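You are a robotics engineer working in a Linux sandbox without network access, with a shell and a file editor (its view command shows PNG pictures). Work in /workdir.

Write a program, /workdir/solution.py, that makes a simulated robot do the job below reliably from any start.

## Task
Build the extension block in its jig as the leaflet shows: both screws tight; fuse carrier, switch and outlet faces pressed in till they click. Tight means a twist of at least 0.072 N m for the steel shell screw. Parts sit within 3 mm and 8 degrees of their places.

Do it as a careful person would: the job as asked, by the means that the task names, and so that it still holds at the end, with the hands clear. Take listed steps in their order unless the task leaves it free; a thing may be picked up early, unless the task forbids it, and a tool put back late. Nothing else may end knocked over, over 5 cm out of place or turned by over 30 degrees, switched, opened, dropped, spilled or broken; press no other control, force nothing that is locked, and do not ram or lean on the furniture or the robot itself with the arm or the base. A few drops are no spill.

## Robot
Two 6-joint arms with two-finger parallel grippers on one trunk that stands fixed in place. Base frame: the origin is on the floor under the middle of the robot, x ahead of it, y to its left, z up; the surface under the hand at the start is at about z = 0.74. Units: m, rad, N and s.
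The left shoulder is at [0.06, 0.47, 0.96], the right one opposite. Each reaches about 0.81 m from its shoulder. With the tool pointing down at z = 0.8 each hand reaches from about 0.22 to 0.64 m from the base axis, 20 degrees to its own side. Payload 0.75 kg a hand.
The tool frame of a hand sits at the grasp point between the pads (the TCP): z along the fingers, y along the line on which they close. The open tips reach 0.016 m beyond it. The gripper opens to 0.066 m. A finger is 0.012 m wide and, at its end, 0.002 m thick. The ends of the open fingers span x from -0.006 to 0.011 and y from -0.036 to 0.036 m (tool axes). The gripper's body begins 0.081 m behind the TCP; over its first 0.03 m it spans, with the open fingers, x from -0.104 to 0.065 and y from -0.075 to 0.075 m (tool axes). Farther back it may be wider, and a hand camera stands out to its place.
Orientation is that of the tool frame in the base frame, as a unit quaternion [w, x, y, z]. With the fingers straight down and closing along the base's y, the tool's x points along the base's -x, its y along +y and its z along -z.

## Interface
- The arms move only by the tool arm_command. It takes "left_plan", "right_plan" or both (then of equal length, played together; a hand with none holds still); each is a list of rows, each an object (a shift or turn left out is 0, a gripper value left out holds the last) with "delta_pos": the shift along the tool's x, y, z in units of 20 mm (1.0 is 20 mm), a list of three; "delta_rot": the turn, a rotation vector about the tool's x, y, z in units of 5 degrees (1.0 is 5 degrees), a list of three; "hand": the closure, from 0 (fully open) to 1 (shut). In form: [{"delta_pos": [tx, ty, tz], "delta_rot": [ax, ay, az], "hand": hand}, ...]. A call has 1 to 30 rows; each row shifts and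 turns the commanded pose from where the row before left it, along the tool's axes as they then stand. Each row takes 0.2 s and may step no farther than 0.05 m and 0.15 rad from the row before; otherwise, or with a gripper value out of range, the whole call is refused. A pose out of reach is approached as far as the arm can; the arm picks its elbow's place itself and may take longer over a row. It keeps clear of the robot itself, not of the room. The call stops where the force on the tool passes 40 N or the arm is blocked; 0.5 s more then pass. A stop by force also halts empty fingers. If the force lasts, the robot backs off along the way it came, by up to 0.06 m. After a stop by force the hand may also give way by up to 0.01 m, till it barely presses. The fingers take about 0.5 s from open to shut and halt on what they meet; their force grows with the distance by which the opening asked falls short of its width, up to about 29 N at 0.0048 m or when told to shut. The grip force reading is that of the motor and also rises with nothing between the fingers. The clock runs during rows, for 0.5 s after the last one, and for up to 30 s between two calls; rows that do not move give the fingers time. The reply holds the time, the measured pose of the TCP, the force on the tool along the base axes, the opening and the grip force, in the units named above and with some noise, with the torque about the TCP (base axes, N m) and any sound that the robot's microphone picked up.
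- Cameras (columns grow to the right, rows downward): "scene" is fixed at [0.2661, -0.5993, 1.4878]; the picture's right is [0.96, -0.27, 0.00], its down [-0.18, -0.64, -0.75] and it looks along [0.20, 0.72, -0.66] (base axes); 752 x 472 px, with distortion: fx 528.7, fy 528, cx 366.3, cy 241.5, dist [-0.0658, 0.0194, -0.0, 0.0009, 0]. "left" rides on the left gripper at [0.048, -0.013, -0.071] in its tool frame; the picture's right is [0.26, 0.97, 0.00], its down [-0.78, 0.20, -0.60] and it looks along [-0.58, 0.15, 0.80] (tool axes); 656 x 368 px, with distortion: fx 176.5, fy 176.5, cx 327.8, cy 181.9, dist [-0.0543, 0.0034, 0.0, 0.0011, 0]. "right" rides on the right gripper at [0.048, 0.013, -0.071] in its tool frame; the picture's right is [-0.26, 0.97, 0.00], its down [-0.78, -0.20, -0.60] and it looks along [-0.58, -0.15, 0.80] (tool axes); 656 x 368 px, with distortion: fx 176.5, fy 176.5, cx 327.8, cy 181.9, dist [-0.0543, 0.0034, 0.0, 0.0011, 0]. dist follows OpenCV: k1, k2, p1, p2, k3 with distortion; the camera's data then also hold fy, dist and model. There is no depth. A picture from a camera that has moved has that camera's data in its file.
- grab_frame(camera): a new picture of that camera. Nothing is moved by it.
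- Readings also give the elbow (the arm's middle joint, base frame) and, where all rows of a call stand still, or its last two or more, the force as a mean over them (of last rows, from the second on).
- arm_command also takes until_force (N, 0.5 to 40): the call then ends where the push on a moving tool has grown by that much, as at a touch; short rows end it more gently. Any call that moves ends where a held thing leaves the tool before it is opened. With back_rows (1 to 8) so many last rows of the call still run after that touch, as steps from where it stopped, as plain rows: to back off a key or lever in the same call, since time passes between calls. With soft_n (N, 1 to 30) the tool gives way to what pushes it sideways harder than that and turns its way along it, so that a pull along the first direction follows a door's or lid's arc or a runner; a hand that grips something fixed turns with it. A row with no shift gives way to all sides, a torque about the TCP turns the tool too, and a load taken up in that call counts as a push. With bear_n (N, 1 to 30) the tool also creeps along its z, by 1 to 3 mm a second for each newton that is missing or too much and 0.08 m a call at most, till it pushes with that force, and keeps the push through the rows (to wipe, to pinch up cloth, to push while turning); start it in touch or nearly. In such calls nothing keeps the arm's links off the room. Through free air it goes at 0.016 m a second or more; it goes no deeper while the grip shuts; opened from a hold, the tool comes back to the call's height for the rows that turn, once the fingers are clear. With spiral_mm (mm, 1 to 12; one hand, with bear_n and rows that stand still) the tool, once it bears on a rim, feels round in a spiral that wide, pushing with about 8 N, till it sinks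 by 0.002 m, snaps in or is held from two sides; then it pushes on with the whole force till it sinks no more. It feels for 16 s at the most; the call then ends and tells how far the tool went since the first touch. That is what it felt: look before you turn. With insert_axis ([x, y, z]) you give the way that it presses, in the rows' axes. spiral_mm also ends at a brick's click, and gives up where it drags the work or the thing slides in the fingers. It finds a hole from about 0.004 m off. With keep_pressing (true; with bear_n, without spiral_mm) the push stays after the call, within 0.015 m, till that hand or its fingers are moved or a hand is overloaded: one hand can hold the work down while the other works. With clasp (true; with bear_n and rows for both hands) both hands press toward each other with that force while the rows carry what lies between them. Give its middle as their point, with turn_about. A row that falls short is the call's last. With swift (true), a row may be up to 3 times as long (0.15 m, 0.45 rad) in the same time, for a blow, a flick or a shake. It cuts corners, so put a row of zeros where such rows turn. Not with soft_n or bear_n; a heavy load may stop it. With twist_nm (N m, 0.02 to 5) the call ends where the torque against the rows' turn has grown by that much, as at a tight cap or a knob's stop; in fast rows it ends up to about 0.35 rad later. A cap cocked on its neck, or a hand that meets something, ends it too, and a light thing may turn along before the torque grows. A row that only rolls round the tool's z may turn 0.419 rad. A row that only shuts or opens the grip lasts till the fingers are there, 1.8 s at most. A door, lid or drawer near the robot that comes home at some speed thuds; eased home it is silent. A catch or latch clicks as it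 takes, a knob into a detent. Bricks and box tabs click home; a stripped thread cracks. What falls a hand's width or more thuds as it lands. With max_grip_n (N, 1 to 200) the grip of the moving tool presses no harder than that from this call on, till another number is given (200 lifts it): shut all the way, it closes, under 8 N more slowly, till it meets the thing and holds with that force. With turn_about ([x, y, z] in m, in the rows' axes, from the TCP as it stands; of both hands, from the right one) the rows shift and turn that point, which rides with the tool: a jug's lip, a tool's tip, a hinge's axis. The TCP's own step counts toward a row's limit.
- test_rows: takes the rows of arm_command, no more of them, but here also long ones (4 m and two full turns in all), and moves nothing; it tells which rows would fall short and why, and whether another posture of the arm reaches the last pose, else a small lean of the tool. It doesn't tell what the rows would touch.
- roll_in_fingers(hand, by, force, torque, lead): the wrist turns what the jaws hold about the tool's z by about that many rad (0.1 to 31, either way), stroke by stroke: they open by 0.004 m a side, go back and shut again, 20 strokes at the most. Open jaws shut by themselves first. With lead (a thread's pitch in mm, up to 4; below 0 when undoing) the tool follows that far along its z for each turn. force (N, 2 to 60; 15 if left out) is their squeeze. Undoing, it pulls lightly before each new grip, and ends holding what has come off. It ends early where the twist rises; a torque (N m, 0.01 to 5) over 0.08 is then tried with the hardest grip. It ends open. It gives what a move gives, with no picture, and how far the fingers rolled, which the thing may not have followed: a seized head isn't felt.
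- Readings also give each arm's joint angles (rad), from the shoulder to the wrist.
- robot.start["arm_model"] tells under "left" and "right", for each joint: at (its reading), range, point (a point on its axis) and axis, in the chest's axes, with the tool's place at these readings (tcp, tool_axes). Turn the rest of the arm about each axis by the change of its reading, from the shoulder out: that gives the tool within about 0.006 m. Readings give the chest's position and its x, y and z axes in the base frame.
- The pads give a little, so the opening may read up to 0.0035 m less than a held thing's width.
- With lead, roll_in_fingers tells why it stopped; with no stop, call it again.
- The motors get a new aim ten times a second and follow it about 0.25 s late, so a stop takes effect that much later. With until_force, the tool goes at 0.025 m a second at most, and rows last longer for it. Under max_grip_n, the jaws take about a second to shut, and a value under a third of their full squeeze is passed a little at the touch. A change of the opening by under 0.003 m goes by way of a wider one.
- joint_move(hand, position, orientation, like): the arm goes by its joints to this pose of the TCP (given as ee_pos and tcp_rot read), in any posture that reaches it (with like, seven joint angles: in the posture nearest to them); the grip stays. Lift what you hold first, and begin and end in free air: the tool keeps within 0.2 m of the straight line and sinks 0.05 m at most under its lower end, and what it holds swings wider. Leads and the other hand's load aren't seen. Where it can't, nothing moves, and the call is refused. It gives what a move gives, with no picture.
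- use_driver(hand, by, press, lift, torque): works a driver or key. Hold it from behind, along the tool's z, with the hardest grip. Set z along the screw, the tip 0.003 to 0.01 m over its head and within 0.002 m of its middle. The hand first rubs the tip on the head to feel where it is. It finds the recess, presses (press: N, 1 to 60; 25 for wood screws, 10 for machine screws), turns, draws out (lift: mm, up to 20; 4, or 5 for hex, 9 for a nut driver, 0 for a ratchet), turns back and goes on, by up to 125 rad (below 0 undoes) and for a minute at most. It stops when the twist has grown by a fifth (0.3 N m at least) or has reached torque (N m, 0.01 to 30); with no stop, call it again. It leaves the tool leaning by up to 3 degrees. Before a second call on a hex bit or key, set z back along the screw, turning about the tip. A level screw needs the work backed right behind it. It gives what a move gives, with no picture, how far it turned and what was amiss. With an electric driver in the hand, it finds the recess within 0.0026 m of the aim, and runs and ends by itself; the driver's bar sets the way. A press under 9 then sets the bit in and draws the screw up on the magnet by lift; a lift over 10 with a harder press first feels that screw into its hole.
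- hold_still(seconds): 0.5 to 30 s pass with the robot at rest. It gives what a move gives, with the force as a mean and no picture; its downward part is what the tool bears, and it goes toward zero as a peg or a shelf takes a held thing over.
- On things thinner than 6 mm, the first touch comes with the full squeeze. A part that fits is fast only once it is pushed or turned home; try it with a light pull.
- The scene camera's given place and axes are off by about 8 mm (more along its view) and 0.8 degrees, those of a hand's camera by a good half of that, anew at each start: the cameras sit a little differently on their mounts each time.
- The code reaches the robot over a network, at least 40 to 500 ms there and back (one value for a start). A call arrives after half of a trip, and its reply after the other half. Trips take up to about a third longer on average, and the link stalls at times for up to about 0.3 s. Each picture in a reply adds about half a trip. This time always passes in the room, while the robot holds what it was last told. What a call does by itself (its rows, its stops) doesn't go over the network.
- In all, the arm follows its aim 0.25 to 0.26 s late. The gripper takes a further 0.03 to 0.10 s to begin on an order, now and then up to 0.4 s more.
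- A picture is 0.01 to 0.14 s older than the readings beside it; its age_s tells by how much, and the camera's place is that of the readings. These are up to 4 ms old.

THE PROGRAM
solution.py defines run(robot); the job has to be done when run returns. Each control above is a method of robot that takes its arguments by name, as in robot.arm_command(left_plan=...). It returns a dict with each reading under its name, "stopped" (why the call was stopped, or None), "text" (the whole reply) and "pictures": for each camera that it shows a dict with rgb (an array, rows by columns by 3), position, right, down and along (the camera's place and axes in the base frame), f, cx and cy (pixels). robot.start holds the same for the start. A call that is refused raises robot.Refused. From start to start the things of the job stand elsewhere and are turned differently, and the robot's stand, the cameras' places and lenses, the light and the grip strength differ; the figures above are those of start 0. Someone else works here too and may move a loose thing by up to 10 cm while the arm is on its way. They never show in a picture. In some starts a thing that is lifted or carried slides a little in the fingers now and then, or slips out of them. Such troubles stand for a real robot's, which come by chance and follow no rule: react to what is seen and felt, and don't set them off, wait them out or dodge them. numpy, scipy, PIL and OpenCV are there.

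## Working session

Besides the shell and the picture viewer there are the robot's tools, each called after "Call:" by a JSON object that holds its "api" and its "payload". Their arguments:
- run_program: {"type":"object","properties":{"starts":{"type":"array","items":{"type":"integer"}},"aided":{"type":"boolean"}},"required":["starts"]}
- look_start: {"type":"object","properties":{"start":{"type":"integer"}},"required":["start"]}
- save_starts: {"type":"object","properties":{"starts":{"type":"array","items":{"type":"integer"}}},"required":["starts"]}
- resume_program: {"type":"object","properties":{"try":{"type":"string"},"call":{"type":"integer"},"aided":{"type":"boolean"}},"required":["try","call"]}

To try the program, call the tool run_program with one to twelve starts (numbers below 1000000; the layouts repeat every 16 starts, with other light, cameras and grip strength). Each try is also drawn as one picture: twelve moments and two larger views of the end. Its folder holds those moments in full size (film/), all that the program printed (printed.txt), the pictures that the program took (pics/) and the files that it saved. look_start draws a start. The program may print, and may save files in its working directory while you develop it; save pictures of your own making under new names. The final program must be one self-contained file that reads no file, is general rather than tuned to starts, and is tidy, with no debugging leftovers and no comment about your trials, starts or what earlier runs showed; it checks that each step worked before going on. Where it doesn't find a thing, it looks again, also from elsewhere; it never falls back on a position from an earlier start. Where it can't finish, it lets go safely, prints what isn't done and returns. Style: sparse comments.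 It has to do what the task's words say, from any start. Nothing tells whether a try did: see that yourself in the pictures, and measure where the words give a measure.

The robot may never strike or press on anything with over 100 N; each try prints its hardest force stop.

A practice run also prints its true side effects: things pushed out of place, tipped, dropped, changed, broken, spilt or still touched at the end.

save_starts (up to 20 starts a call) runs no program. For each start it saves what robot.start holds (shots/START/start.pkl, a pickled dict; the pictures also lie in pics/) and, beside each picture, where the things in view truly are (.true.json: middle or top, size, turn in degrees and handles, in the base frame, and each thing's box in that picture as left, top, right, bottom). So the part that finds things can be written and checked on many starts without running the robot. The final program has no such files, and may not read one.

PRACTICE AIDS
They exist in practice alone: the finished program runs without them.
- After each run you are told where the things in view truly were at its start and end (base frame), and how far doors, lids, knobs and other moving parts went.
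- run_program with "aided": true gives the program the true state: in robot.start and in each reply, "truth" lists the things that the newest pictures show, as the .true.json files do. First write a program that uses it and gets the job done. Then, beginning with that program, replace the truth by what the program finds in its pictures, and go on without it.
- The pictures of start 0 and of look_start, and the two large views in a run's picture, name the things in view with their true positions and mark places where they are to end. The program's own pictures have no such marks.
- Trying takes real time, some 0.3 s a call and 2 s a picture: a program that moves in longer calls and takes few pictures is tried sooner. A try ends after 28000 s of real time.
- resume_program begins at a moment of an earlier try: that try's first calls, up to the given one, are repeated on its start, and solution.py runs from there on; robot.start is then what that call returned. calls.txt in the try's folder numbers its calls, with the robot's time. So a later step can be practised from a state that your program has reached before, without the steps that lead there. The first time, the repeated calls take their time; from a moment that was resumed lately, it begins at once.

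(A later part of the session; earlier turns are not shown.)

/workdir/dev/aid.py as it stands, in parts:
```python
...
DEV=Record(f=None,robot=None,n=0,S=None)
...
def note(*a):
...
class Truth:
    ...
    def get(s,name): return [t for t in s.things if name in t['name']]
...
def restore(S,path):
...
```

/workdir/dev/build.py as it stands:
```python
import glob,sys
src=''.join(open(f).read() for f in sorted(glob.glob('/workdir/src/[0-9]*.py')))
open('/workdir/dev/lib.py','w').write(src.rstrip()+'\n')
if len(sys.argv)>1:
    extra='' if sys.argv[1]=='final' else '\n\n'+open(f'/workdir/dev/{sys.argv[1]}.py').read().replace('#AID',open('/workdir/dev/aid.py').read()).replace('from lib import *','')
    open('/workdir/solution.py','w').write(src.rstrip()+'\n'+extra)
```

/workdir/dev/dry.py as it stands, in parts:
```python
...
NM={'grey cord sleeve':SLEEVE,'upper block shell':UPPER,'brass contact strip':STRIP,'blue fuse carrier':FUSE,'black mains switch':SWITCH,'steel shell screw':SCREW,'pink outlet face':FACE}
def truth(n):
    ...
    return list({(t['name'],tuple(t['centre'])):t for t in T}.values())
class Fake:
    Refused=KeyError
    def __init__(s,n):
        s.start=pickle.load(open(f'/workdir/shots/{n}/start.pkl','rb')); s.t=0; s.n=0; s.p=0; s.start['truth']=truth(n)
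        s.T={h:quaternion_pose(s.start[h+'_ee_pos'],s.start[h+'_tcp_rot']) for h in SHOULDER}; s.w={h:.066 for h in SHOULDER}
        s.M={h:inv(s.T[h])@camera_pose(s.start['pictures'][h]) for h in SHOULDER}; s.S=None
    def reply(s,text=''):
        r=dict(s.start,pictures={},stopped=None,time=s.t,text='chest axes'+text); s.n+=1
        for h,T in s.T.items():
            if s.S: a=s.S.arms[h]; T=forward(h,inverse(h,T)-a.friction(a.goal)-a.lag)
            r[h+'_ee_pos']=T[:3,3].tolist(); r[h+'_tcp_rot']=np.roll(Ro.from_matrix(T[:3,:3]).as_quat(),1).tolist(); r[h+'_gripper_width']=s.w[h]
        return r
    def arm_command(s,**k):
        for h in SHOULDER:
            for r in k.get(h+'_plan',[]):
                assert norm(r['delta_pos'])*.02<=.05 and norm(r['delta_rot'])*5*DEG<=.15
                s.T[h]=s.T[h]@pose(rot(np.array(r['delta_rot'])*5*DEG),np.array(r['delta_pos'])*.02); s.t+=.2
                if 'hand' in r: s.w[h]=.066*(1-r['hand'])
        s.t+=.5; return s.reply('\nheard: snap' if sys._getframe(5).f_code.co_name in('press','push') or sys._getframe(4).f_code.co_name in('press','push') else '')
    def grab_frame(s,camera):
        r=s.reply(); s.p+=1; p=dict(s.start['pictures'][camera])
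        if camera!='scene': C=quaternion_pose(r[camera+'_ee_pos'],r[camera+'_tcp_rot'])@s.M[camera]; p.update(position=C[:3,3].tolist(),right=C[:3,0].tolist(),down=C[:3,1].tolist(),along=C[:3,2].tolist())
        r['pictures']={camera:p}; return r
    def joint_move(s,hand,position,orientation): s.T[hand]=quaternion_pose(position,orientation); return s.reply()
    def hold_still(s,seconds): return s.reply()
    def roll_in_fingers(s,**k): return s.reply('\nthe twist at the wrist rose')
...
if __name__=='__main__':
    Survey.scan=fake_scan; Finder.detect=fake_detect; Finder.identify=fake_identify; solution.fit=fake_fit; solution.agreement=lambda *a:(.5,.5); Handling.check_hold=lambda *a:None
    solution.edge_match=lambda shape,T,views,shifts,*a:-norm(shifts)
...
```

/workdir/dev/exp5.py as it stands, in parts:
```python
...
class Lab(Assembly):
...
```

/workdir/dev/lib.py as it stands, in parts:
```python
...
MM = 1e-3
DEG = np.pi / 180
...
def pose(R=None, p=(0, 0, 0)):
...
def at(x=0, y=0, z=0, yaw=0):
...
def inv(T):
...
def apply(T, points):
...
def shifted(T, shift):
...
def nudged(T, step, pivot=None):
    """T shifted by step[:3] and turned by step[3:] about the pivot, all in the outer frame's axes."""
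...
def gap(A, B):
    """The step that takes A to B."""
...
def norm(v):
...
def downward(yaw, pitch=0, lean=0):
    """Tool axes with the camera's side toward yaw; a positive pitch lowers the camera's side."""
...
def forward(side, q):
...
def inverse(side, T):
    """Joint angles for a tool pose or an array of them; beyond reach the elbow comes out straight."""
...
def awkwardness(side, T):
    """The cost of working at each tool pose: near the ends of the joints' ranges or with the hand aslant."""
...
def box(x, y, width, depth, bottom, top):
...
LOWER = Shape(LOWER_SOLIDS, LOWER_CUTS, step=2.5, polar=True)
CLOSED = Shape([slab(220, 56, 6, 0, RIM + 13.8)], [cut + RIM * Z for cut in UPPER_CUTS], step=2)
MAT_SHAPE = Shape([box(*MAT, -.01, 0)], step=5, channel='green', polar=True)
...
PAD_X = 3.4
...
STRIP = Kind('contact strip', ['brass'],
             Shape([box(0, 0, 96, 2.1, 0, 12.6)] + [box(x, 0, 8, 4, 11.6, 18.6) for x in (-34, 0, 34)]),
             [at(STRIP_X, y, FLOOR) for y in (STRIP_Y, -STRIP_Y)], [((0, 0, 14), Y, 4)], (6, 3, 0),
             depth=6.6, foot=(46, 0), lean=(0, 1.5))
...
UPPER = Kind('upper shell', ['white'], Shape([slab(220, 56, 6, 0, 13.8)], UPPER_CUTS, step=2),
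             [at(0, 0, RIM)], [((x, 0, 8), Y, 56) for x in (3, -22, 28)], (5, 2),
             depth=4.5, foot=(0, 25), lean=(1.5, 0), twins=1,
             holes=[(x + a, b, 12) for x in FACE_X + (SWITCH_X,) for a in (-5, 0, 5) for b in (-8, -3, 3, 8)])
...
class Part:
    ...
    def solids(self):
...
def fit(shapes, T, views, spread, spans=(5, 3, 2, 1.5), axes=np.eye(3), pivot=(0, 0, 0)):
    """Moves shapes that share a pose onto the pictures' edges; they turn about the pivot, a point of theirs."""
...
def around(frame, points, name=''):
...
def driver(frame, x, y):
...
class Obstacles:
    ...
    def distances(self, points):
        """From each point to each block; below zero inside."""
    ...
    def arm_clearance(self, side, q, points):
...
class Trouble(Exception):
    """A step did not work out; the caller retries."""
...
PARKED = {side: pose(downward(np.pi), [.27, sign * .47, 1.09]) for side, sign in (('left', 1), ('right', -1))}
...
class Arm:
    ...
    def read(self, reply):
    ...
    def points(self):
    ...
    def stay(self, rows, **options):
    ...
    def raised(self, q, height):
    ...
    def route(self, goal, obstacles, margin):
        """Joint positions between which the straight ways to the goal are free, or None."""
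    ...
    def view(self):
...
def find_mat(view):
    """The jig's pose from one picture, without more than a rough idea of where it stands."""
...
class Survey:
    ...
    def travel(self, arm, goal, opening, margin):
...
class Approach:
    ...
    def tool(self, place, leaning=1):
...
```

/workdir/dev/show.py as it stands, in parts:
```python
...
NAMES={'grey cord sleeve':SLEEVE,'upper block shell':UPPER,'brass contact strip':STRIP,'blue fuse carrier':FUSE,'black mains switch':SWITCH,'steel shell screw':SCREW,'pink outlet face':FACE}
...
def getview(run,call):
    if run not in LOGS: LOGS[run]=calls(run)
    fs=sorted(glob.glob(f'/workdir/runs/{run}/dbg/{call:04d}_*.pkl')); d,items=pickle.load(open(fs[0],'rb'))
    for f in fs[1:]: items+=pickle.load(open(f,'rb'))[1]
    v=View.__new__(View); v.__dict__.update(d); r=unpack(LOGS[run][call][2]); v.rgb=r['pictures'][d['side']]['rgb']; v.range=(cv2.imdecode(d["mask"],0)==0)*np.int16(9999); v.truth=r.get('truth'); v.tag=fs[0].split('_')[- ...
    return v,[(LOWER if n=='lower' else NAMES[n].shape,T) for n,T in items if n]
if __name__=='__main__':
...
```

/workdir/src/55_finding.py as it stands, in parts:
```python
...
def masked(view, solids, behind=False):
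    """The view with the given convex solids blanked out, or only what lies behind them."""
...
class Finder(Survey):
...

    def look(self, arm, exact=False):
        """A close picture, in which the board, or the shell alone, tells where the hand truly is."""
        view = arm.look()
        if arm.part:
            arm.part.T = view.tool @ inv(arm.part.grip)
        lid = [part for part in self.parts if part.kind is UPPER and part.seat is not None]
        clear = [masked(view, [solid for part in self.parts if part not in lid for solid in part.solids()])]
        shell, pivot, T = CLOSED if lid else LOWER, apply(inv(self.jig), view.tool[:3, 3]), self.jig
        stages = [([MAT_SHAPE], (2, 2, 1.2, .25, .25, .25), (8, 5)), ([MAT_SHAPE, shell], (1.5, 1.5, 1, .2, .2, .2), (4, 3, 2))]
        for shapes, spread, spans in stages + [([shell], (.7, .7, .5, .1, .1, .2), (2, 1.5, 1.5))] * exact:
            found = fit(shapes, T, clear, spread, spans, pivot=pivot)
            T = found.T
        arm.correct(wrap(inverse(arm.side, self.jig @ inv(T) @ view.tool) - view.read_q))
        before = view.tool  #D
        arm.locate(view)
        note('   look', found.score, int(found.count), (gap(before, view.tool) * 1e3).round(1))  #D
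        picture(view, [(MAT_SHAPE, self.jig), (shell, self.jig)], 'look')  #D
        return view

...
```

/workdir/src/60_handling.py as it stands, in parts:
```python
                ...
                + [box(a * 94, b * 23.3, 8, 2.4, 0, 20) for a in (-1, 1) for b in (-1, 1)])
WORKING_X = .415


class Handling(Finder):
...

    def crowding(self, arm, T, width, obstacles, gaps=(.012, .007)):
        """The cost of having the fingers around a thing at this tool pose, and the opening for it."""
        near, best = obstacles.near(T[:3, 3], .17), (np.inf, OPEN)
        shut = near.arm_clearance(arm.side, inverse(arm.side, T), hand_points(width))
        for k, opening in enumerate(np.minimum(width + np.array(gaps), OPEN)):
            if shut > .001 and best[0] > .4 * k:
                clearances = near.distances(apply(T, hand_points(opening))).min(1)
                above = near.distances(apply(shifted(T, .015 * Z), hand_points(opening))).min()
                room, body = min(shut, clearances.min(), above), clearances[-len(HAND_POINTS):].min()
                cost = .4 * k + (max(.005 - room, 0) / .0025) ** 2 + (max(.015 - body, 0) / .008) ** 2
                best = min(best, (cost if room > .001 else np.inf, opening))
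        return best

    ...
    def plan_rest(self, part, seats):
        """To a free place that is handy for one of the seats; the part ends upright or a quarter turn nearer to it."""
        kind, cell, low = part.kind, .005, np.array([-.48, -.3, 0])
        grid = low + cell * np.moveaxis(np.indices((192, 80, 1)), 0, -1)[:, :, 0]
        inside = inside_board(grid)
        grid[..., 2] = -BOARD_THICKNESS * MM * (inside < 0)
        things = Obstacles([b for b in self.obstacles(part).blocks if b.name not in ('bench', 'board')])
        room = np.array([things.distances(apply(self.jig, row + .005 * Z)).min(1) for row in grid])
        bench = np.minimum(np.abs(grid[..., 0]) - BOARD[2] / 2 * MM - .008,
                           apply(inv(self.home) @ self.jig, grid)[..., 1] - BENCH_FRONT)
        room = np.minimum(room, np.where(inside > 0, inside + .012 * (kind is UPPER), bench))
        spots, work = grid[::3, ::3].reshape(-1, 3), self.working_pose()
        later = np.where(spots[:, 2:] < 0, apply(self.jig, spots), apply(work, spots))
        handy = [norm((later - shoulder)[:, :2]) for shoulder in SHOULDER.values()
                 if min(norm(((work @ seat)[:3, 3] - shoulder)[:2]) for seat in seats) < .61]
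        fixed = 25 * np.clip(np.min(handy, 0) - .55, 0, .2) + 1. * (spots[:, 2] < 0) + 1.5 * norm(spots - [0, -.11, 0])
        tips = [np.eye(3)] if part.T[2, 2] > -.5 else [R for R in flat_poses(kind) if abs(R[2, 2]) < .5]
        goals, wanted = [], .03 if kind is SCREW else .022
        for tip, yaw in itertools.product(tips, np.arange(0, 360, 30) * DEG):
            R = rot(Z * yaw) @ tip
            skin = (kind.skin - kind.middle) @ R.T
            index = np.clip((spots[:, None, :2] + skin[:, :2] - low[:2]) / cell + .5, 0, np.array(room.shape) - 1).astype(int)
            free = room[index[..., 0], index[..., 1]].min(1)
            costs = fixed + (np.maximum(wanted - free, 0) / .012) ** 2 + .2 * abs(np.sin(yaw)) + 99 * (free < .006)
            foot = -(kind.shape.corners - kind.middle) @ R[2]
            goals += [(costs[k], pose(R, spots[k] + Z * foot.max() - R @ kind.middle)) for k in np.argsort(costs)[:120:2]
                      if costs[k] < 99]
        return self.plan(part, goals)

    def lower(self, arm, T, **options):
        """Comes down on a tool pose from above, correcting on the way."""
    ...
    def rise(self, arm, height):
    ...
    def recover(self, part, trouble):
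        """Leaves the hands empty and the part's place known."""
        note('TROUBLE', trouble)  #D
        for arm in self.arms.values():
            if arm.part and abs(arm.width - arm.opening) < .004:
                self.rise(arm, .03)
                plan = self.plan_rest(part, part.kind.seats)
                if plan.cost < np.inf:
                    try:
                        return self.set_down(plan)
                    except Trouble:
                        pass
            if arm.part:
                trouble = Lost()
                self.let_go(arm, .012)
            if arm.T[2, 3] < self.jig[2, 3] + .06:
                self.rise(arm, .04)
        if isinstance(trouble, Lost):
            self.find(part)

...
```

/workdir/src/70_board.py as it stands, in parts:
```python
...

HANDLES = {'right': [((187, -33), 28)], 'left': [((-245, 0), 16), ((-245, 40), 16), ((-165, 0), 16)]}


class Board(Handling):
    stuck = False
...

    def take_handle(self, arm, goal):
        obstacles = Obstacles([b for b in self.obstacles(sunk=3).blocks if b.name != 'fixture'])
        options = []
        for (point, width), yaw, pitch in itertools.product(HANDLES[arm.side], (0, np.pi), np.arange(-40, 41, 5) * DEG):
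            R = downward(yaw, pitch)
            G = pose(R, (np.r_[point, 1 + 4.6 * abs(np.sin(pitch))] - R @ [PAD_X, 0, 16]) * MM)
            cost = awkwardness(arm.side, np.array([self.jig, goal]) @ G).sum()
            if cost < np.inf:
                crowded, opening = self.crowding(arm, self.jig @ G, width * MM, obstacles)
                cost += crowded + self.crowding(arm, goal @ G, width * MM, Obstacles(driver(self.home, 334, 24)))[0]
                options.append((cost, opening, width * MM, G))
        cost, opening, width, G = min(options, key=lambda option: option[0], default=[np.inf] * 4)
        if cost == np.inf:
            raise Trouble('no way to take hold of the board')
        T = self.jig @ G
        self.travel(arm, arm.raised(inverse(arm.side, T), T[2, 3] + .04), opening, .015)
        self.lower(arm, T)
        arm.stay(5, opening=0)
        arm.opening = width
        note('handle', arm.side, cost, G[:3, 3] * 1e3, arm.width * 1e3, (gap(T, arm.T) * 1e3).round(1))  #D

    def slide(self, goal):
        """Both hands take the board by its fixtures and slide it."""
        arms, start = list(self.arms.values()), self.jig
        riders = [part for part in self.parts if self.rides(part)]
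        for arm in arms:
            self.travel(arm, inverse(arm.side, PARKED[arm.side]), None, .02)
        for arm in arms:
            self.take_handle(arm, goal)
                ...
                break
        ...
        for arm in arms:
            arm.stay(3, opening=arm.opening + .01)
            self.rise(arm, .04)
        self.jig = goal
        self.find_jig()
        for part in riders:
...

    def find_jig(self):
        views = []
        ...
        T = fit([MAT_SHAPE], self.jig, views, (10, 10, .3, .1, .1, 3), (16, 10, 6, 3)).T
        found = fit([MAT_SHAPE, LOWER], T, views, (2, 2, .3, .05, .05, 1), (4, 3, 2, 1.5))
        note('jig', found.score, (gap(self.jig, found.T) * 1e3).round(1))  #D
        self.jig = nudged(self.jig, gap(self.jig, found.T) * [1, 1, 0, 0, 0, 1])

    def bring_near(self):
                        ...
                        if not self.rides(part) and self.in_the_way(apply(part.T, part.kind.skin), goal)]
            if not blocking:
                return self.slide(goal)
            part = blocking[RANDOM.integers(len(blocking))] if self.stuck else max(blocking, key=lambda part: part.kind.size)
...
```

```bash
cd /workdir/dev; grep -E "set down|pick|TROUBLE" /tmp/log.txt | cut -c1-170; cat > /tmp/t.py <<'E'
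import sys; sys.path.insert(0,'/workdir/dev')
from dry import *
for n in range(16):
    T=truth(n); b=[t for t in T if t['name']=='extension block work board']; print(n,len(T),b and (b[0]['centre'],b[0]['yaw']), os.path.exists(f'/workdir/dev/data/truth{n}.json'))
T=truth(6)
J=at(550,45,752,-90*DEG)
for t in T: print(t['name'],(apply(inv(J),t['centre'])*1e3).round(0),t['tilt'],t['yaw'],t.get('size'))
E
python3 /tmp/t.py
```

```text
[49 106s c9] pick upper shell left cost 0.01 0.0 tilt 0.0 q [-0.87   0.781  1.351  0.     1.009  2.429]
[66 150s c10] set down upper shell [   0. -105.    0.] [-0.   0.  -1.2  0.   0.   0. ] 0
[68 153s c11] pick outlet face left cost 0.54 0.16 tilt 11.0 q [-0.241  0.613  1.721 -0.25   0.724 -1.928]
[82 177s c11] set down outlet face [-150.  -60.    0.] [-0.   0.  -1.2  0.   0.   0. ] 26
[84 180s c12] pick outlet face left cost 0.24 0.0 tilt 0.0 q [-1.043  0.948  1.053  0.     1.141  1.732]
[100 220s c13] set down outlet face [-150. -120.    0.] [-0.   0.  -1.2  0.   0.   0. ] 0
[102 223s c13] pick switch right cost 4.18 2.68 tilt 45.0 q [ 0.988  0.504  2.477 -2.346  0.666 -0.162]
[118 256s c14] set down switch [135.  -45.   -0.2] [-0.   0.  -1.2  0.   0.   0. ] 90
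[120 259s c14] pick cord sleeve right cost 1.53 1.04 tilt 15.0 q [ 0.519  1.061  0.841 -0.173  1.44  -0.68 ]
[135 286s c16] set down cord sleeve [156.4  15.   -0.2] [-0.   0.  -1.2  0.   0.   0. ] 0
[137 289s c16] pick screw left cost 0.32 0.0 tilt 0.0 q [-0.799  0.578  1.76   0.     0.803  0.51 ]
[153 324s c17] set down screw [-210. -105.    0.] [-0.   0.  -1.2  0.   0.   0. ] 0
0 31 ([0.505, 0.045, 0.775], -90.0) True
1 31 ([0.505, 0.045, 0.775], -90.0) True
2 27 ([0.505, 0.045, 0.775], -90.0) True
3 26 ([0.555, -0.055, 0.775], -90.0) True
4 26 ([0.505, -0.005, 0.775], -90.0) True
5 26 ([0.505, 0.045, 0.775], -90.0) True
6 16 ([0.505, 0.045, 0.775], -90.0) False
7 28 ([0.505, -0.005, 0.775], -90.0) True
8 16 ([0.505, 0.045, 0.775], -90.0) False
9 25 ([0.505, 0.045, 0.775], -90.0) True
10 26 ([0.505, 0.045, 0.775], -90.0) True
11 28 ([0.505, 0.045, 0.775], -90.0) True
12 16 ([0.505, 0.045, 0.775], -90.0) False
13 16 ([0.505, 0.045, 0.775], -90.0) False
14 26 ([0.505, 0.045, 0.775], -90.0) True
15 16 ([0.505, 0.045, 0.775], -90.0) False
grey cord sleeve [285. -10.  -2.] 0 161.0 [0.031, 0.018, 0.02]
upper block shell [ -37. -162.    7.] 0 -9.0 [0.22, 0.056, 0.014]
brass contact strip [-205.   40.    9.] 0 -90.0 [0.096, 0.004, 0.019]
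brass contact strip [-205.    0.    9.] 0 -90.0 [0.096, 0.004, 0.019]
blue fuse carrier [234. -14.  15.] 0 106.0 [0.012, 0.028, 0.03]
black mains switch [ 263. -210.    1.] 90 -72.0 [0.02, 0.026, 0.032]
steel shell screw [174. -59.  10.] 0 -172.0 [0.009, 0.009, 0.02]
steel shell screw [-120. -191.   -2.] 0 105.0 [0.009, 0.009, 0.02]
pink outlet face [-277.  -51.    1.] 26 -163.0 [0.031, 0.039, 0.012]
pink outlet face [-251. -153.    6.] 0 26.0 [0.031, 0.039, 0.012]
pink outlet face [  50. -209.   -6.] 0 21.0 [0.031, 0.039, 0.012]
cross screwdriver [ 237. -106.  106.] 88 92.0 [0.204, 0.034, 0.031]
cross screwdriver [334.  24. 106.] 88 92.0 [0.204, 0.034, 0.031]
white socket module [ 365. -100.   13.] 0 -90.0 [0.024, 0.039, 0.026]
extension block work board [ -0. -45.  23.] 0 -90.0 [0.536, 0.25, 0.07]
lower block shell [ 0.  0. 13.] 0 -90.0 [0.22, 0.056, 0.027]
```

```bash
cd /workdir/dev; cat > /tmp/t.py <<'E'
import sys; sys.path.insert(0,'/workdir/dev')
from dry import *
for n in range(16):
    T=truth(n); b=[t for t in T if t['name']=='extension block work board'][0]
    J=at(b['centre'][0]*1e3,b['centre'][1]*1e3,752,-90*DEG)@at(0,45)
    print(n,' '.join(f"{t['name'].split()[-1][:4]}{tuple((apply(inv(J),t['centre'])*1e3).round(0).astype(int).tolist())}{'t%d'%t['tilt'] if t['tilt'] else ''}".replace(' ','') for t in sorted(T,key=lambda t:t['name']) if t['name'] in NM and t['centre'][1]<b['centre'][1]+.32 and t['centre'][1]>b['centre'][1]-.32))
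E
python3 /tmp/t.py
```

```text
0 swit(288,36,-2)t90 carr(-12,-58,15) stri(-205,40,9) stri(-205,0,9) slee(-110,-72,10) face(-279,-121,0)t44 face(-153,-181,1)t23 face(-292,107,-6) scre(181,-194,-2) scre(168,-65,10) shel(9,-161,7)
1 swit(127,60,16) carr(81,49,15) stri(-205,40,9) stri(-205,0,9) slee(227,62,10) face(-284,-75,-4)t10 face(86,-237,-6) face(-25,-237,-6) scre(144,-208,-2) scre(285,-43,-2) shel(0,-107,7)
2 swit(-66,65,16) carr(149,7,15) stri(-205,40,9) stri(-205,0,9) slee(81,-218,-2) face(26,-241,-6) face(4,72,6) face(-111,-93,6) scre(-90,-173,-2) scre(269,75,-2) shel(94,-106,7)
3 swit(288,67,-2)t90 carr(61,-186,-6)t90 stri(-205,40,9) stri(-205,0,9) slee(137,75,10) face(-169,-247,-6) face(-172,-93,6) face(-37,-225,-6) scre(246,-70,10) scre(215,-143,10) shel(0,-107,7)
4 swit(131,69,16) carr(284,30,3) stri(-205,40,9) stri(-205,0,9) slee(117,-167,10) face(-255,133,-6) face(-92,-189,-6) face(-161,-157,6) scre(32,-154,10) scre(191,-76,10) shel(0,-107,7)
5 swit(189,53,16) carr(159,-149,15) stri(-205,40,9) stri(-205,0,9) slee(-103,64,10) face(-268,166,-6) face(122,-200,-6) face(-113,-227,-6) scre(2,-211,-2) scre(-16,-178,-2) shel(0,-107,7)
6 swit(263,-210,1)t90 carr(234,-14,15) stri(-205,40,9) stri(-205,0,9) slee(285,-10,-2) face(-277,-51,1)t26 face(-251,-153,6) face(50,-209,-6) scre(174,-59,10) scre(-120,-191,-2) shel(-37,-162,7)
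7 swit(144,-137,16) carr(246,-66,15) stri(-205,40,9) stri(-205,0,9) slee(73,66,10) face(-237,-81,6) face(-277,86,0)t23 face(-94,68,6) scre(216,-196,-2) scre(162,-76,10) shel(6,-154,7)
8 swit(164,-202,-2)t90 carr(-108,-83,15) stri(-205,40,9) stri(-205,0,9) slee(116,-74,10) face(-191,-121,6) face(-225,-236,-6) face(-258,140,-6) scre(266,4,9) scre(250,43,10) shel(1,-155,7)
9 swit(12,-189,4) carr(132,-142,15) stri(-205,40,9) stri(-205,0,9) slee(229,65,10) face(-247,-82,6) face(-116,-222,-6) face(-7,-240,-6) scre(180,40,10) scre(273,25,-9)t81 shel(0,-107,7)
10 swit(81,-116,16) carr(239,114,3) stri(-205,40,9) stri(-205,0,9) slee(-39,-69,10) face(-147,84,3)t43 face(-286,-121,-1)t22 face(10,-176,2)t36 scre(104,-51,10) scre(-41,-113,10) shel(-154,-210,1)t12
11 swit(151,-201,4) carr(109,-154,15) stri(-205,40,9) stri(-205,0,9) slee(264,102,-3)t90 face(-263,-139,6)t8 face(89,-246,-6) face(-120,-77,6) scre(-80,-125,10) scre(213,75,10) shel(-82,-213,1)t7
12 swit(286,-10,-2)t90 carr(176,-203,3) stri(-205,40,9) stri(-205,0,9) slee(144,71,10) face(-280,-97,-1)t30 face(-145,-199,-6) face(-221,-175,3)t31 shel(0,-150,7)
13 swit(260,39,16) carr(230,-187,-6)t90 stri(-205,40,9) stri(-205,0,9) slee(222,-43,10) face(-58,64,6) face(-83,-185,0)t23 face(-191,-257,-6) scre(122,-207,-2) shel(0,-107,7)
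14 swit(96,-201,4) carr(152,-130,15) stri(-205,40,9) stri(-205,0,9) slee(153,-210,-2) face(-153,-96,6) face(-16,71,6) face(18,-216,-6) scre(55,-54,10) scre(242,-27,10) shel(0,-107,7)
15 swit(161,-148,16) carr(-29,-106,15) stri(-205,40,9) stri(-205,0,9) slee(261,-15,10) face(-283,-51,-6) face(-23,-262,-6) face(142,-223,-6) scre(187,18,10) shel(-169,-161,7)
```

View /workdir/start0/pics/000_scene.png

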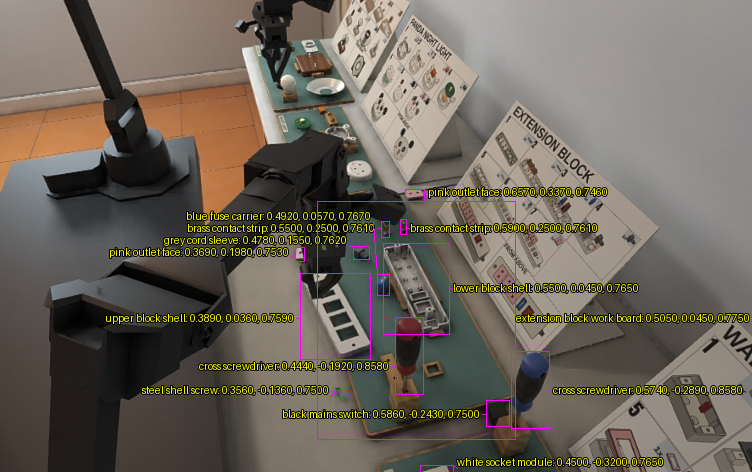

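```bash
cd /workdir; python3 - <<'E'
p='src/70_board.py'; s=open(p).read()
a=s.index("    def take_handle"); b=s.index("    def slide")
s=s[:a]+'''    def plan_handle(self, arm, goal):
        obstacles = Obstacles([b for b in self.obstacles(sunk=3).blocks if b.name != 'fixture'])
        options = [Record(cost=np.inf)]
        for (point, width), yaw, pitch in itertools.product(HANDLES[arm.side], (0, np.pi), np.arange(-40, 41, 5) * DEG):
            R = downward(yaw, pitch)
            G = pose(R, (np.r_[point, 1 + 4.6 * abs(np.sin(pitch))] - R @ [PAD_X, 0, 16]) * MM)
            cost = awkwardness(arm.side, np.array([self.jig, goal]) @ G).sum()
            if cost < np.inf:
                crowded, opening = self.crowding(arm, self.jig @ G, width * MM, obstacles)
                cost += crowded + self.crowding(arm, goal @ G, width * MM, Obstacles(driver(self.home, 334, 24)))[0]
                options.append(Record(cost=cost, opening=opening, width=width * MM, G=G))
        return min(options, key=lambda option: option.cost)

    def take_handle(self, arm, goal):
        plan = self.plan_handle(arm, goal)
        for _ in range(3 * (plan.cost < np.inf)):
            T = self.jig @ plan.G
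            self.travel(arm, arm.raised(inverse(arm.side, T), T[2, 3] + .04), plan.opening, .015)
            self.look(arm)
            self.lower(arm, T)
            arm.stay(5, opening=0)
            arm.opening = plan.width
            note('handle', arm.side, plan.cost, plan.G[:3, 3] * 1e3, arm.width * 1e3, (gap(T, arm.T) * 1e3).round(1))  #D
            if abs(arm.width - plan.width) < .005:
                return
            self.release_handle(arm)
        raise Trouble('the board could not be taken hold of')

    def release_handle(self, arm):
        arm.stay(3, opening=arm.opening + .01)
        self.rise(arm, .04)

'''+s[b:]
s=s.replace('''            arm.stay(3, opening=arm.opening + .01)
            self.rise(arm, .04)
        self.jig = goal
''','''            self.release_handle(arm)
        self.jig = shifted(goal, np.mean([gap(goal @ hold, end)[:3] for hold, end in zip(holds, ends)], 0) * [1, 1, 0])
''').replace('''        for arm in arms:
            arm.goal = arm.q
''','''        ends = [arm.T for arm in arms]
        for arm in arms:
            arm.goal = arm.q
''').replace('''        found = fit([MAT_SHAPE, LOWER], T, views, (2, 2, .3, .05, .05, 1), (4, 3, 2, 1.5))
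''','''        starts = [T] + [nudged(self.jig, gap(self.jig, find_mat(view).T) * [1, 1, 0, 0, 0, 1]) for view in views]
        found = max((fit([MAT_SHAPE, self.shell()], T, views, (2, 2, .3, .05, .05, 1), (4, 3, 2, 1.5)) for T in starts),
                    key=lambda found: found.score)
''').replace('''            if not blocking:
                return''','''            for arm in self.arms.values():
                if not blocking and self.plan_handle(arm, goal).cost > 6:
                    handle = apply(self.jig, np.r_[HANDLES[arm.side][0][0], 0] * MM)
                    blocking = [part for part in self.parts if part.kind is not STRIP
                                and norm(apply(part.T, part.kind.skin) - handle).min() < .04]
            if not blocking:
                return''')
open(p,'w').write(s)
p='src/60_handling.py'; s=open(p).read()
s=s.replace('''        things = Obstacles([b for b in self.obstacles(part).blocks if b.name not in ('bench', 'board')])
''','''        things = Obstacles([b for b in self.obstacles(part).blocks if b.name not in ('bench', 'board')]
                           + [around(self.jig, box(*handles[0][0], 16, 64, 0, 9)) for handles in HANDLES.values()])
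''').replace("WORKING_X = .415\n","WORKING_X = .415\nHANDLES = {'right': [((187, -33), 28)], 'left': [((-245, 0), 16), ((-245, 40), 16), ((-165, 0), 16)]}\n")
open(p,'w').write(s)
p='src/70_board.py'; s=open(p).read()
s=s.replace("HANDLES = {'right': [((187, -33), 28)], 'left': [((-245, 0), 16), ((-245, 40), 16), ((-165, 0), 16)]}\n\n\n","")
open(p,'w').write(s)
p='src/55_finding.py'; s=open(p).read()
s=s.replace('''        lid = [part for part in self.parts if part.kind is UPPER and part.seat is not None]
        clear = [masked(view, [solid for part in self.parts if part not in lid for solid in part.solids()])]
        shell, pivot, T = CLOSED if lid else LOWER, apply(inv(self.jig), view.tool[:3, 3]), self.jig
''','''        clear = [masked(view, [solid for part in self.parts if part.kind is not UPPER or part.seat is None
                               for solid in part.solids()])]
        shell, pivot, T = self.shell(), apply(inv(self.jig), view.tool[:3, 3]), self.jig
''').replace('''    def look(self, arm, exact=False):''','''    def shell(self):
        return CLOSED if any(part.kind is UPPER and part.seat is not None for part in self.parts) else LOWER

    def look(self, arm, exact=False):''')
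open(p,'w').write(s)
p='dev/show.py'; s=open(p).read()
s=s.replace("(LOWER if n=='lower' else NAMES[n].shape,T)","({'lower':LOWER,'closed':CLOSED,'mat':MAT_SHAPE}.get(n) or NAMES[n].shape,T)")
open(p,'w').write(s)
p='dev/dry.py'; s=open(p).read()
s=s.replace("if 'hand' in r: s.w[h]=.066*(1-r['hand'])","if 'hand' in r: s.w[h]=.066*(1-r['hand'])\n                if r.get('hand')==1 and sys._getframe(1).f_code.co_name: s.w[h]=getattr(frame_local('plan'),'width',0)-.001")
s=s.replace("class Fake:","def frame_local(name):\n    f=sys._getframe(1)\n    while f and name not in f.f_locals: f=f.f_back\n    return f and f.f_locals[name]\nclass Fake:")
s=s.replace("solution.fit=fake_fit;","solution.fit=fake_fit; solution.find_mat=lambda v:Record(T=f.S.jig,score=.7);")
open(p,'w').write(s)
E
cd dev; python3 build.py exp5; timeout 550 python3 dry.py 6 2>&1 | tail -5;  grep -E "set down|pick|TROUBLE|handle|plan|Error|CHECK" /tmp/log.txt | cut -c1-150; tail -3 /tmp/log.txt
```

```text
time 649.8000000000043 calls 442 pics 70
[49 106s c8] CHECKPOINT stock
[49 106s c9] pick upper shell left cost 0.01 0.0 tilt 0.0 q [-0.87   0.781  1.351  0.     1.009  2.429]
[66 150s c10] set down upper shell [   0. -105.    0.] [-0.   0.  -1.2  0.   0.   0. ] 0
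[68 153s c10] pick outlet face left cost 0.54 0.16 tilt 11.0 q [-0.241  0.613  1.721 -0.25   0.724 -1.928]
[82 177s c10] set down outlet face [-150.  -60.    0.] [-0.   0.  -1.2  0.   0.   0. ] 26
[84 180s c10] pick outlet face left cost 0.24 0.0 tilt 0.0 q [-1.043  0.948  1.053  0.     1.141  1.732]
[100 220s c11] set down outlet face [-150. -120.    0.] [-0.   0.  -1.2  0.   0.   0. ] 0
[102 223s c12] pick switch right cost 4.18 2.68 tilt 45.0 q [ 0.988  0.504  2.477 -2.346  0.666 -0.162]
[118 256s c13] set down switch [135.  -45.   -0.2] [-0.   0.  -1.2  0.   0.   0. ] 90
[120 259s c13] pick cord sleeve right cost 1.61 0.91 tilt 7.5 q [ 0.486  0.963  1.029 -0.094  1.247 -0.719]
[136 294s c16] set down cord sleeve [ 141.4 -135.    -0.2] [-0.   0.  -1.2  0.   0.   0. ] 0
[138 297s c16] pick screw left cost 0.32 0.0 tilt 0.0 q [-0.799  0.578  1.76   0.     0.803  0.51 ]
[154 333s c17] set down screw [-210. -105.    0.] [-0.   0.  -1.2  0.   0.   0. ] 0
[156 336s c17] pick switch right cost 0.4 0.03 tilt 7.5 q [ 0.693  0.968  0.954  0.051  1.097 -0.375]
[170 357s c18] set down switch [135.  -45.   -0.2] [-0.   0.  -1.2  0.   0.   0. ] 90
[172 360s c19] pick switch right cost 0.4 0.03 tilt 7.5 q [ 0.693  0.968  0.954  0.051  1.097 -0.375]
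[185 373s c20] set down switch [135.  -45.   -0.2] [ 0.   0.  -1.2  0.   0.   0. ] 90
[187 376s c21] pick switch right cost 0.4 0.03 tilt 7.5 q [ 0.693  0.968  0.954  0.051  1.097 -0.375]
[200 389s c21] set down switch [135.  -45.   -0.2] [ 0.   0.  -1.2  0.   0.   0. ] 90
[202 392s c22] pick switch right cost 0.4 0.03 tilt 7.5 q [ 0.693  0.968  0.954  0.051  1.097 -0.375]
[215 405s c23] set down switch [135.  -45.   -0.2] [ 0.   0.  -1.2  0.   0.   0. ] 90
[217 408s c23] pick switch right cost 0.4 0.03 tilt 7.5 q [ 0.693  0.968  0.954  0.051  1.097 -0.375]
[230 421s c24] set down switch [135.  -45.   -0.2] [ 0.   0.  -1.2  0.   0.   0. ] 90
[232 424s c24] pick switch right cost 0.4 0.03 tilt 7.5 q [ 0.693  0.968  0.954  0.051  1.097 -0.375]
[245 437s c25] set down switch [135.  -45.   -0.2] [ 0.  -0.  -1.2  0.   0.   0. ] 90
[247 440s c25] pick switch right cost 0.4 0.03 tilt 7.5 q [ 0.693  0.968  0.954  0.051  1.097 -0.375]
[260 453s c26] set down switch [135.  -45.   -0.2] [ 0.  -0.  -1.2  0.   0.   0. ] 90
[262 457s c26] pick switch right cost 0.4 0.03 tilt 7.5 q [ 0.693  0.968  0.954  0.051  1.097 -0.375]
[275 469s c27] set down switch [135.  -45.   -0.2] [ 0.  -0.  -1.2  0.   0.   0. ] 90
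[277 473s c27] pick switch right cost 0.4 0.03 tilt 7.5 q [ 0.693  0.968  0.954  0.051  1.097 -0.375]
[290 486s c28] set down switch [135.  -45.   -0.2] [ 0.  -0.  -1.2  0.   0.   0. ] 90
[292 489s c28] pick switch right cost 0.4 0.03 tilt 7.5 q [ 0.693  0.968  0.954  0.051  1.097 -0.375]
[305 502s c29] set down switch [135.  -45.   -0.2] [ 0.  -0.  -1.2  0.   0.   0. ] 90
[307 505s c30] pick switch right cost 0.4 0.03 tilt 7.5 q [ 0.693  0.968  0.954  0.051  1.097 -0.375]
[320 518s c30] set down switch [135.  -45.   -0.2] [ 0.  -0.  -1.2  0.   0.   0. ] 90
[322 521s c31] pick switch right cost 0.4 0.03 tilt 7.5 q [ 0.693  0.968  0.954  0.051  1.097 -0.375]
[335 534s c32] set down switch [135.  -45.   -0.2] [ 0.  -0.  -1.2  0.   0.   0. ] 90
[337 537s c32] pick switch right cost 0.4 0.03 tilt 7.5 q [ 0.693  0.968  0.954  0.051  1.097 -0.375]
[350 550s c33] set down switch [135.  -45.   -0.2] [ 0.  -0.  -1.2  0.   0.   0. ] 90
[352 553s c34] pick switch right cost 0.4 0.03 tilt 7.5 q [ 0.693  0.968  0.954  0.051  1.097 -0.375]
[365 566s c34] set down switch [135.  -45.   -0.2] [ 0.  -0.  -1.2  0.   0.   0. ] 90
[367 569s c34] pick switch right cost 0.4 0.03 tilt 7.5 q [ 0.693  0.968  0.954  0.051  1.097 -0.375]
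[380 582s c35] set down switch [135.  -45.   -0.2] [ 0.  -0.  -1.2  0.   0.   0. ] 90
[382 585s c35] pick switch right cost 0.4 0.03 tilt 7.5 q [ 0.693  0.968  0.954  0.051  1.097 -0.375]
[395 598s c36] set down switch [135.  -45.   -0.2] [ 0.  -0.  -1.2  0.   0.   0. ] 90
[397 601s c36] pick switch right cost 0.4 0.03 tilt 7.5 q [ 0.693  0.968  0.954  0.051  1.097 -0.375]
[410 614s c37] set down switch [135.  -45.   -0.2] [ 0.  -0.  -1.2  0.   0.   0. ] 90
[412 618s c37] pick switch right cost 0.4 0.03 tilt 7.5 q [ 0.693  0.968  0.954  0.051  1.097 -0.375]
[425 631s c38] set down switch [135.  -45.   -0.2] [ 0.  -0.  -1.2  0.   0.   0. ] 90
[427 634s c38] pick switch right cost 0.4 0.03 tilt 7.5 q [ 0.693  0.968  0.954  0.051  1.097 -0.375]
[440 647s c39] set down switch [135.  -45.   -0.2] [ 0.  -0.  -1.2  0.   0.   0. ] 90
    raise Trouble('the bench in front of the board could not be cleared')
solution.Trouble: the bench in front of the board could not be cleared
```

```bash
cd /workdir; python3 - <<'E'
p='src/70_board.py'; s=open(p).read()
a=s.index("            for arm in self.arms.values():\n                if not blocking"); b=s.index("            if not blocking:\n                return")
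s=s[:a]+'''            for arm in self.arms.values():
                if not blocking and self.plan_handle(arm, goal).cost > 6:
                    zone = Obstacles([self.handle_zone(arm.side)])
                    blocking = [part for part in self.parts
                                if part.kind is not STRIP and zone.distances(apply(part.T, part.kind.skin)).min() < .012]
'''+s[b:]
open(p,'w').write(s)
p='src/60_handling.py'; s=open(p).read()
s=s.replace("[around(self.jig, box(*handles[0][0], 16, 64, 0, 9)) for handles in HANDLES.values()])","[self.handle_zone(side) for side in HANDLES])")
s=s.replace('''    def crowding(self''','''    def handle_zone(self, side):
        point, width = HANDLES[side][0]
        return around(self.jig, box(*point, 20, width + 36, 0, 30))

    def crowding(self''')
open(p,'w').write(s)
E
cd dev; python3 build.py exp5; timeout 550 python3 dry.py 6 2>&1 | tail -5;  grep -E "set down|TROUBLE|handle|plan|Error|CHECK" /tmp/log.txt | cut -c1-120; tail -3 /tmp/log.txt
```

```text
time 1198.100000000093 calls 703 pics 62
[49 106s c10] CHECKPOINT stock
[66 150s c11] set down upper shell [   0. -105.    0.] [-0.   0.  -1.2  0.   0.   0. ] 0
[82 177s c12] set down outlet face [-150.  -60.    0.] [-0.   0.  -1.2  0.   0.   0. ] 26
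[100 220s c12] set down outlet face [-150. -120.    0.] [-0.   0.  -1.2  0.   0.   0. ] 0
[118 256s c14] set down switch [135.  -45.   -0.2] [-0.   0.  -1.2  0.   0.   0. ] 90
[136 294s c17] set down cord sleeve [ 141.4 -135.    -0.2] [-0.   0.  -1.2  0.   0.   0. ] 0
[154 333s c18] set down screw [-210. -105.    0.] [-0.   0.  -1.2  0.   0.   0. ] 0
[171 363s c20] set down screw [210.  30.   0.] [-0.   0.  -1.2  0.   0.   0. ] 0
[181 381s c21] handle left 0.16 [-248.4    0.    17. ] 15.0 [-0. -0. -0.  0.  0.  0.]
[187 392s c21] handle right 0.69 [188.993 -33.     17.636] 27.0 [-0.  0.  0.  0.  0.  0.]
[234 463s c23] CHECKPOINT contact strip 0
[234 463s c23] plan contact strip 0.36
[361 647s c25] CHECKPOINT contact strip 1
[361 647s c25] plan contact strip 0.36
[391 687s c26] CHECKPOINT switch 0
[391 687s c26] plan switch 0.12
[573 981s c28] CHECKPOINT fuse carrier 0
[573 981s c28] plan fuse carrier 0.89
[573 981s c34] TROUBLE no free way
[574 983s c34] plan fuse carrier 0.89
[610 1048s c34] CHECKPOINT cord sleeve 0
[610 1048s c34] plan cord sleeve 0.61
[610 1048s c39] TROUBLE no free way
[611 1050s c39] plan cord sleeve 0.61
[640 1099s c40] CHECKPOINT return
[648 1112s c40] handle left 0.16 [-248.4    0.    17. ] 15.0 [ 0.  0. -0.  0.  0.  0.]
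[654 1123s c41] handle right 0.2 [188.993 -33.     17.636] 27.0 [ 0.  0. -0.  0.  0.  0.]
[686 1158s c41]  slide [0.  0.  1.2] [ 0.1 -0.   1.4] [[1.3, -0.5, 0.0], [1.3, 0.9, 0.0]] [[0.5, -0.8, -0.3], [-0.2, 0.0, -0.3]] [None, None]
[688 1160s c41]  slide [0.1 0.  1.2] [ 0.1 -0.   1.5] [[1.3, -0.5, 0.0], [1.3, 0.9, 0.0]] [[0.5, -0.8, -0.3], [-0.2, 0.0, -0.3]] [None, None]
[703 1198s c43] jig 0.75 [0. 0. 0. 0. 0. 0.]
```

```bash
cd /workdir/dev; grep -B6 -A6 "TROUBLE" /tmp/log.txt | cut -c1-200 | head -40; cat > /tmp/t.py <<'E'
import sys; sys.path.insert(0,'/workdir/dev')
from dry import *
import dry
f=Fake(6); S=Lab(Truth(f)); DEV.S=S; restore(S,'/tmp/state/573.pkl')
for a in S.arms.values():
    o=S.obstacles(); print(a.side,a.goal,a.T[:3,3],a.opening,o.arm_clearance(a.side,a.goal,a.points()), [o.arm_clearance(a.side,a.raised(a.goal,z),a.points()) for z in (.81,.83,.85,.88,.94)])
    d=o.distances(apply(forward(a.side,a.goal),a.points())); i,j=np.unravel_index(d.argmin(),d.shape); print(a.points()[i],o.blocks[j].name)
    for w in(.04,): print(a.route(inverse(a.side,PARKED[a.side]),o,.015))
E
cd /tmp; python3 /tmp/t.py
```

```text
[569 977s c28]   press 18 [ -29.9   -1.9 -152.7] (0, 0) []
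[573 981s c28]    look 0.75 0 [-0. -0. -0.  0.  0.  0.]
[573 981s c28] done switch true [ 263. -210.    1.] yaw 18 tilt 90 z [-12, 14]
[573 981s c28] CHECKPOINT fuse carrier 0
[573 981s c28] plan fuse carrier 0.89
[573 981s c28] pick fuse carrier right cost 0.89 0.62 tilt 15.0 q [0.563 0.549 1.797 0.371 0.756 1.589]
[573 981s c34] TROUBLE no free way
[574 983s c34] plan fuse carrier 0.89
[574 983s c34] pick fuse carrier right cost 0.89 0.62 tilt 15.0 q [0.563 0.549 1.797 0.371 0.756 1.589]
[576 987s c34]    look 0.75 142 [0. 0. 0. 0. 0. 0.]
[576 987s c34]   refit fuse carrier 1.31 0.75 0.5 [0. 0. 0. 0. 0. 0.] err [0. 0. 0.] tilt 0/0 yaw 106/106.0
[579 991s c34]   at [ 0.  0. -0.  0.  0.  0.]
[580 992s c34]   width 27.0 [ 0.  0. -0.  0.  0.  0.]
--
[606 1044s c34]   press 18 [ -32.7   -3.3 -164.7] (0, 0) []
[610 1048s c34]    look 0.75 0 [0. 0. 0. 0. 0. 0.]
[610 1048s c34] done fuse carrier true [234. -14.  15.] yaw 196 tilt 0 z [0, 30]
[610 1048s c34] CHECKPOINT cord sleeve 0
[610 1048s c34] plan cord sleeve 0.61
[610 1048s c34] pick cord sleeve right cost 0.61 0.36 tilt 0.0 q [ 1.043  0.577  1.729  0.     0.836 -0.528]
[610 1048s c39] TROUBLE no free way
[611 1050s c39] plan cord sleeve 0.61
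[611 1050s c39] pick cord sleeve right cost 0.61 0.36 tilt 0.0 q [ 1.043  0.577  1.729  0.     0.836 -0.528]
[615 1066s c39]    look 0.75 337 [0. 0. 0. 0. 0. 0.]
[615 1066s c39]   refit cord sleeve 1.31 0.75 0.5 [0. 0. 0. 0. 0. 0.] err [-125.  135.   12.] tilt 0/0 yaw -90/161.0
[618 1069s c39]   at [ 0.  0. -0.  0.  0.  0.]
[619 1071s c39]   width 17.0 [ 0.  0. -0.  0.  0.  0.]
left [ 0.    -0.488  1.937  0.     1.693  0.   ] [0.27 0.47 1.09] 0.013 0.3081618 [np.float32(0.3081618), np.float32(0.3081618), np.float32(0.3081618), np.float32(0.3081618), np.float32(0.3081618)]
[-0.001 -0.007  0.016] neighbour
[array([ 0.   , -0.488,  1.937,  0.   ,  1.693,  0.   ]), array([ 0.   , -0.488,  1.937,  0.   ,  1.693,  0.   ])]
right [0.875 1.125 1.046 0.105 0.951 2.385] [ 0.399 -0.038  0.667] 0.035 -0.043795735 [np.float32(0.010797416), np.float32(0.028603332), np.float32(0.04816348), np.float32(0.07347618), np.float32(0.10268158)]
[-0.005  0.041 -0.032] bench
None
```

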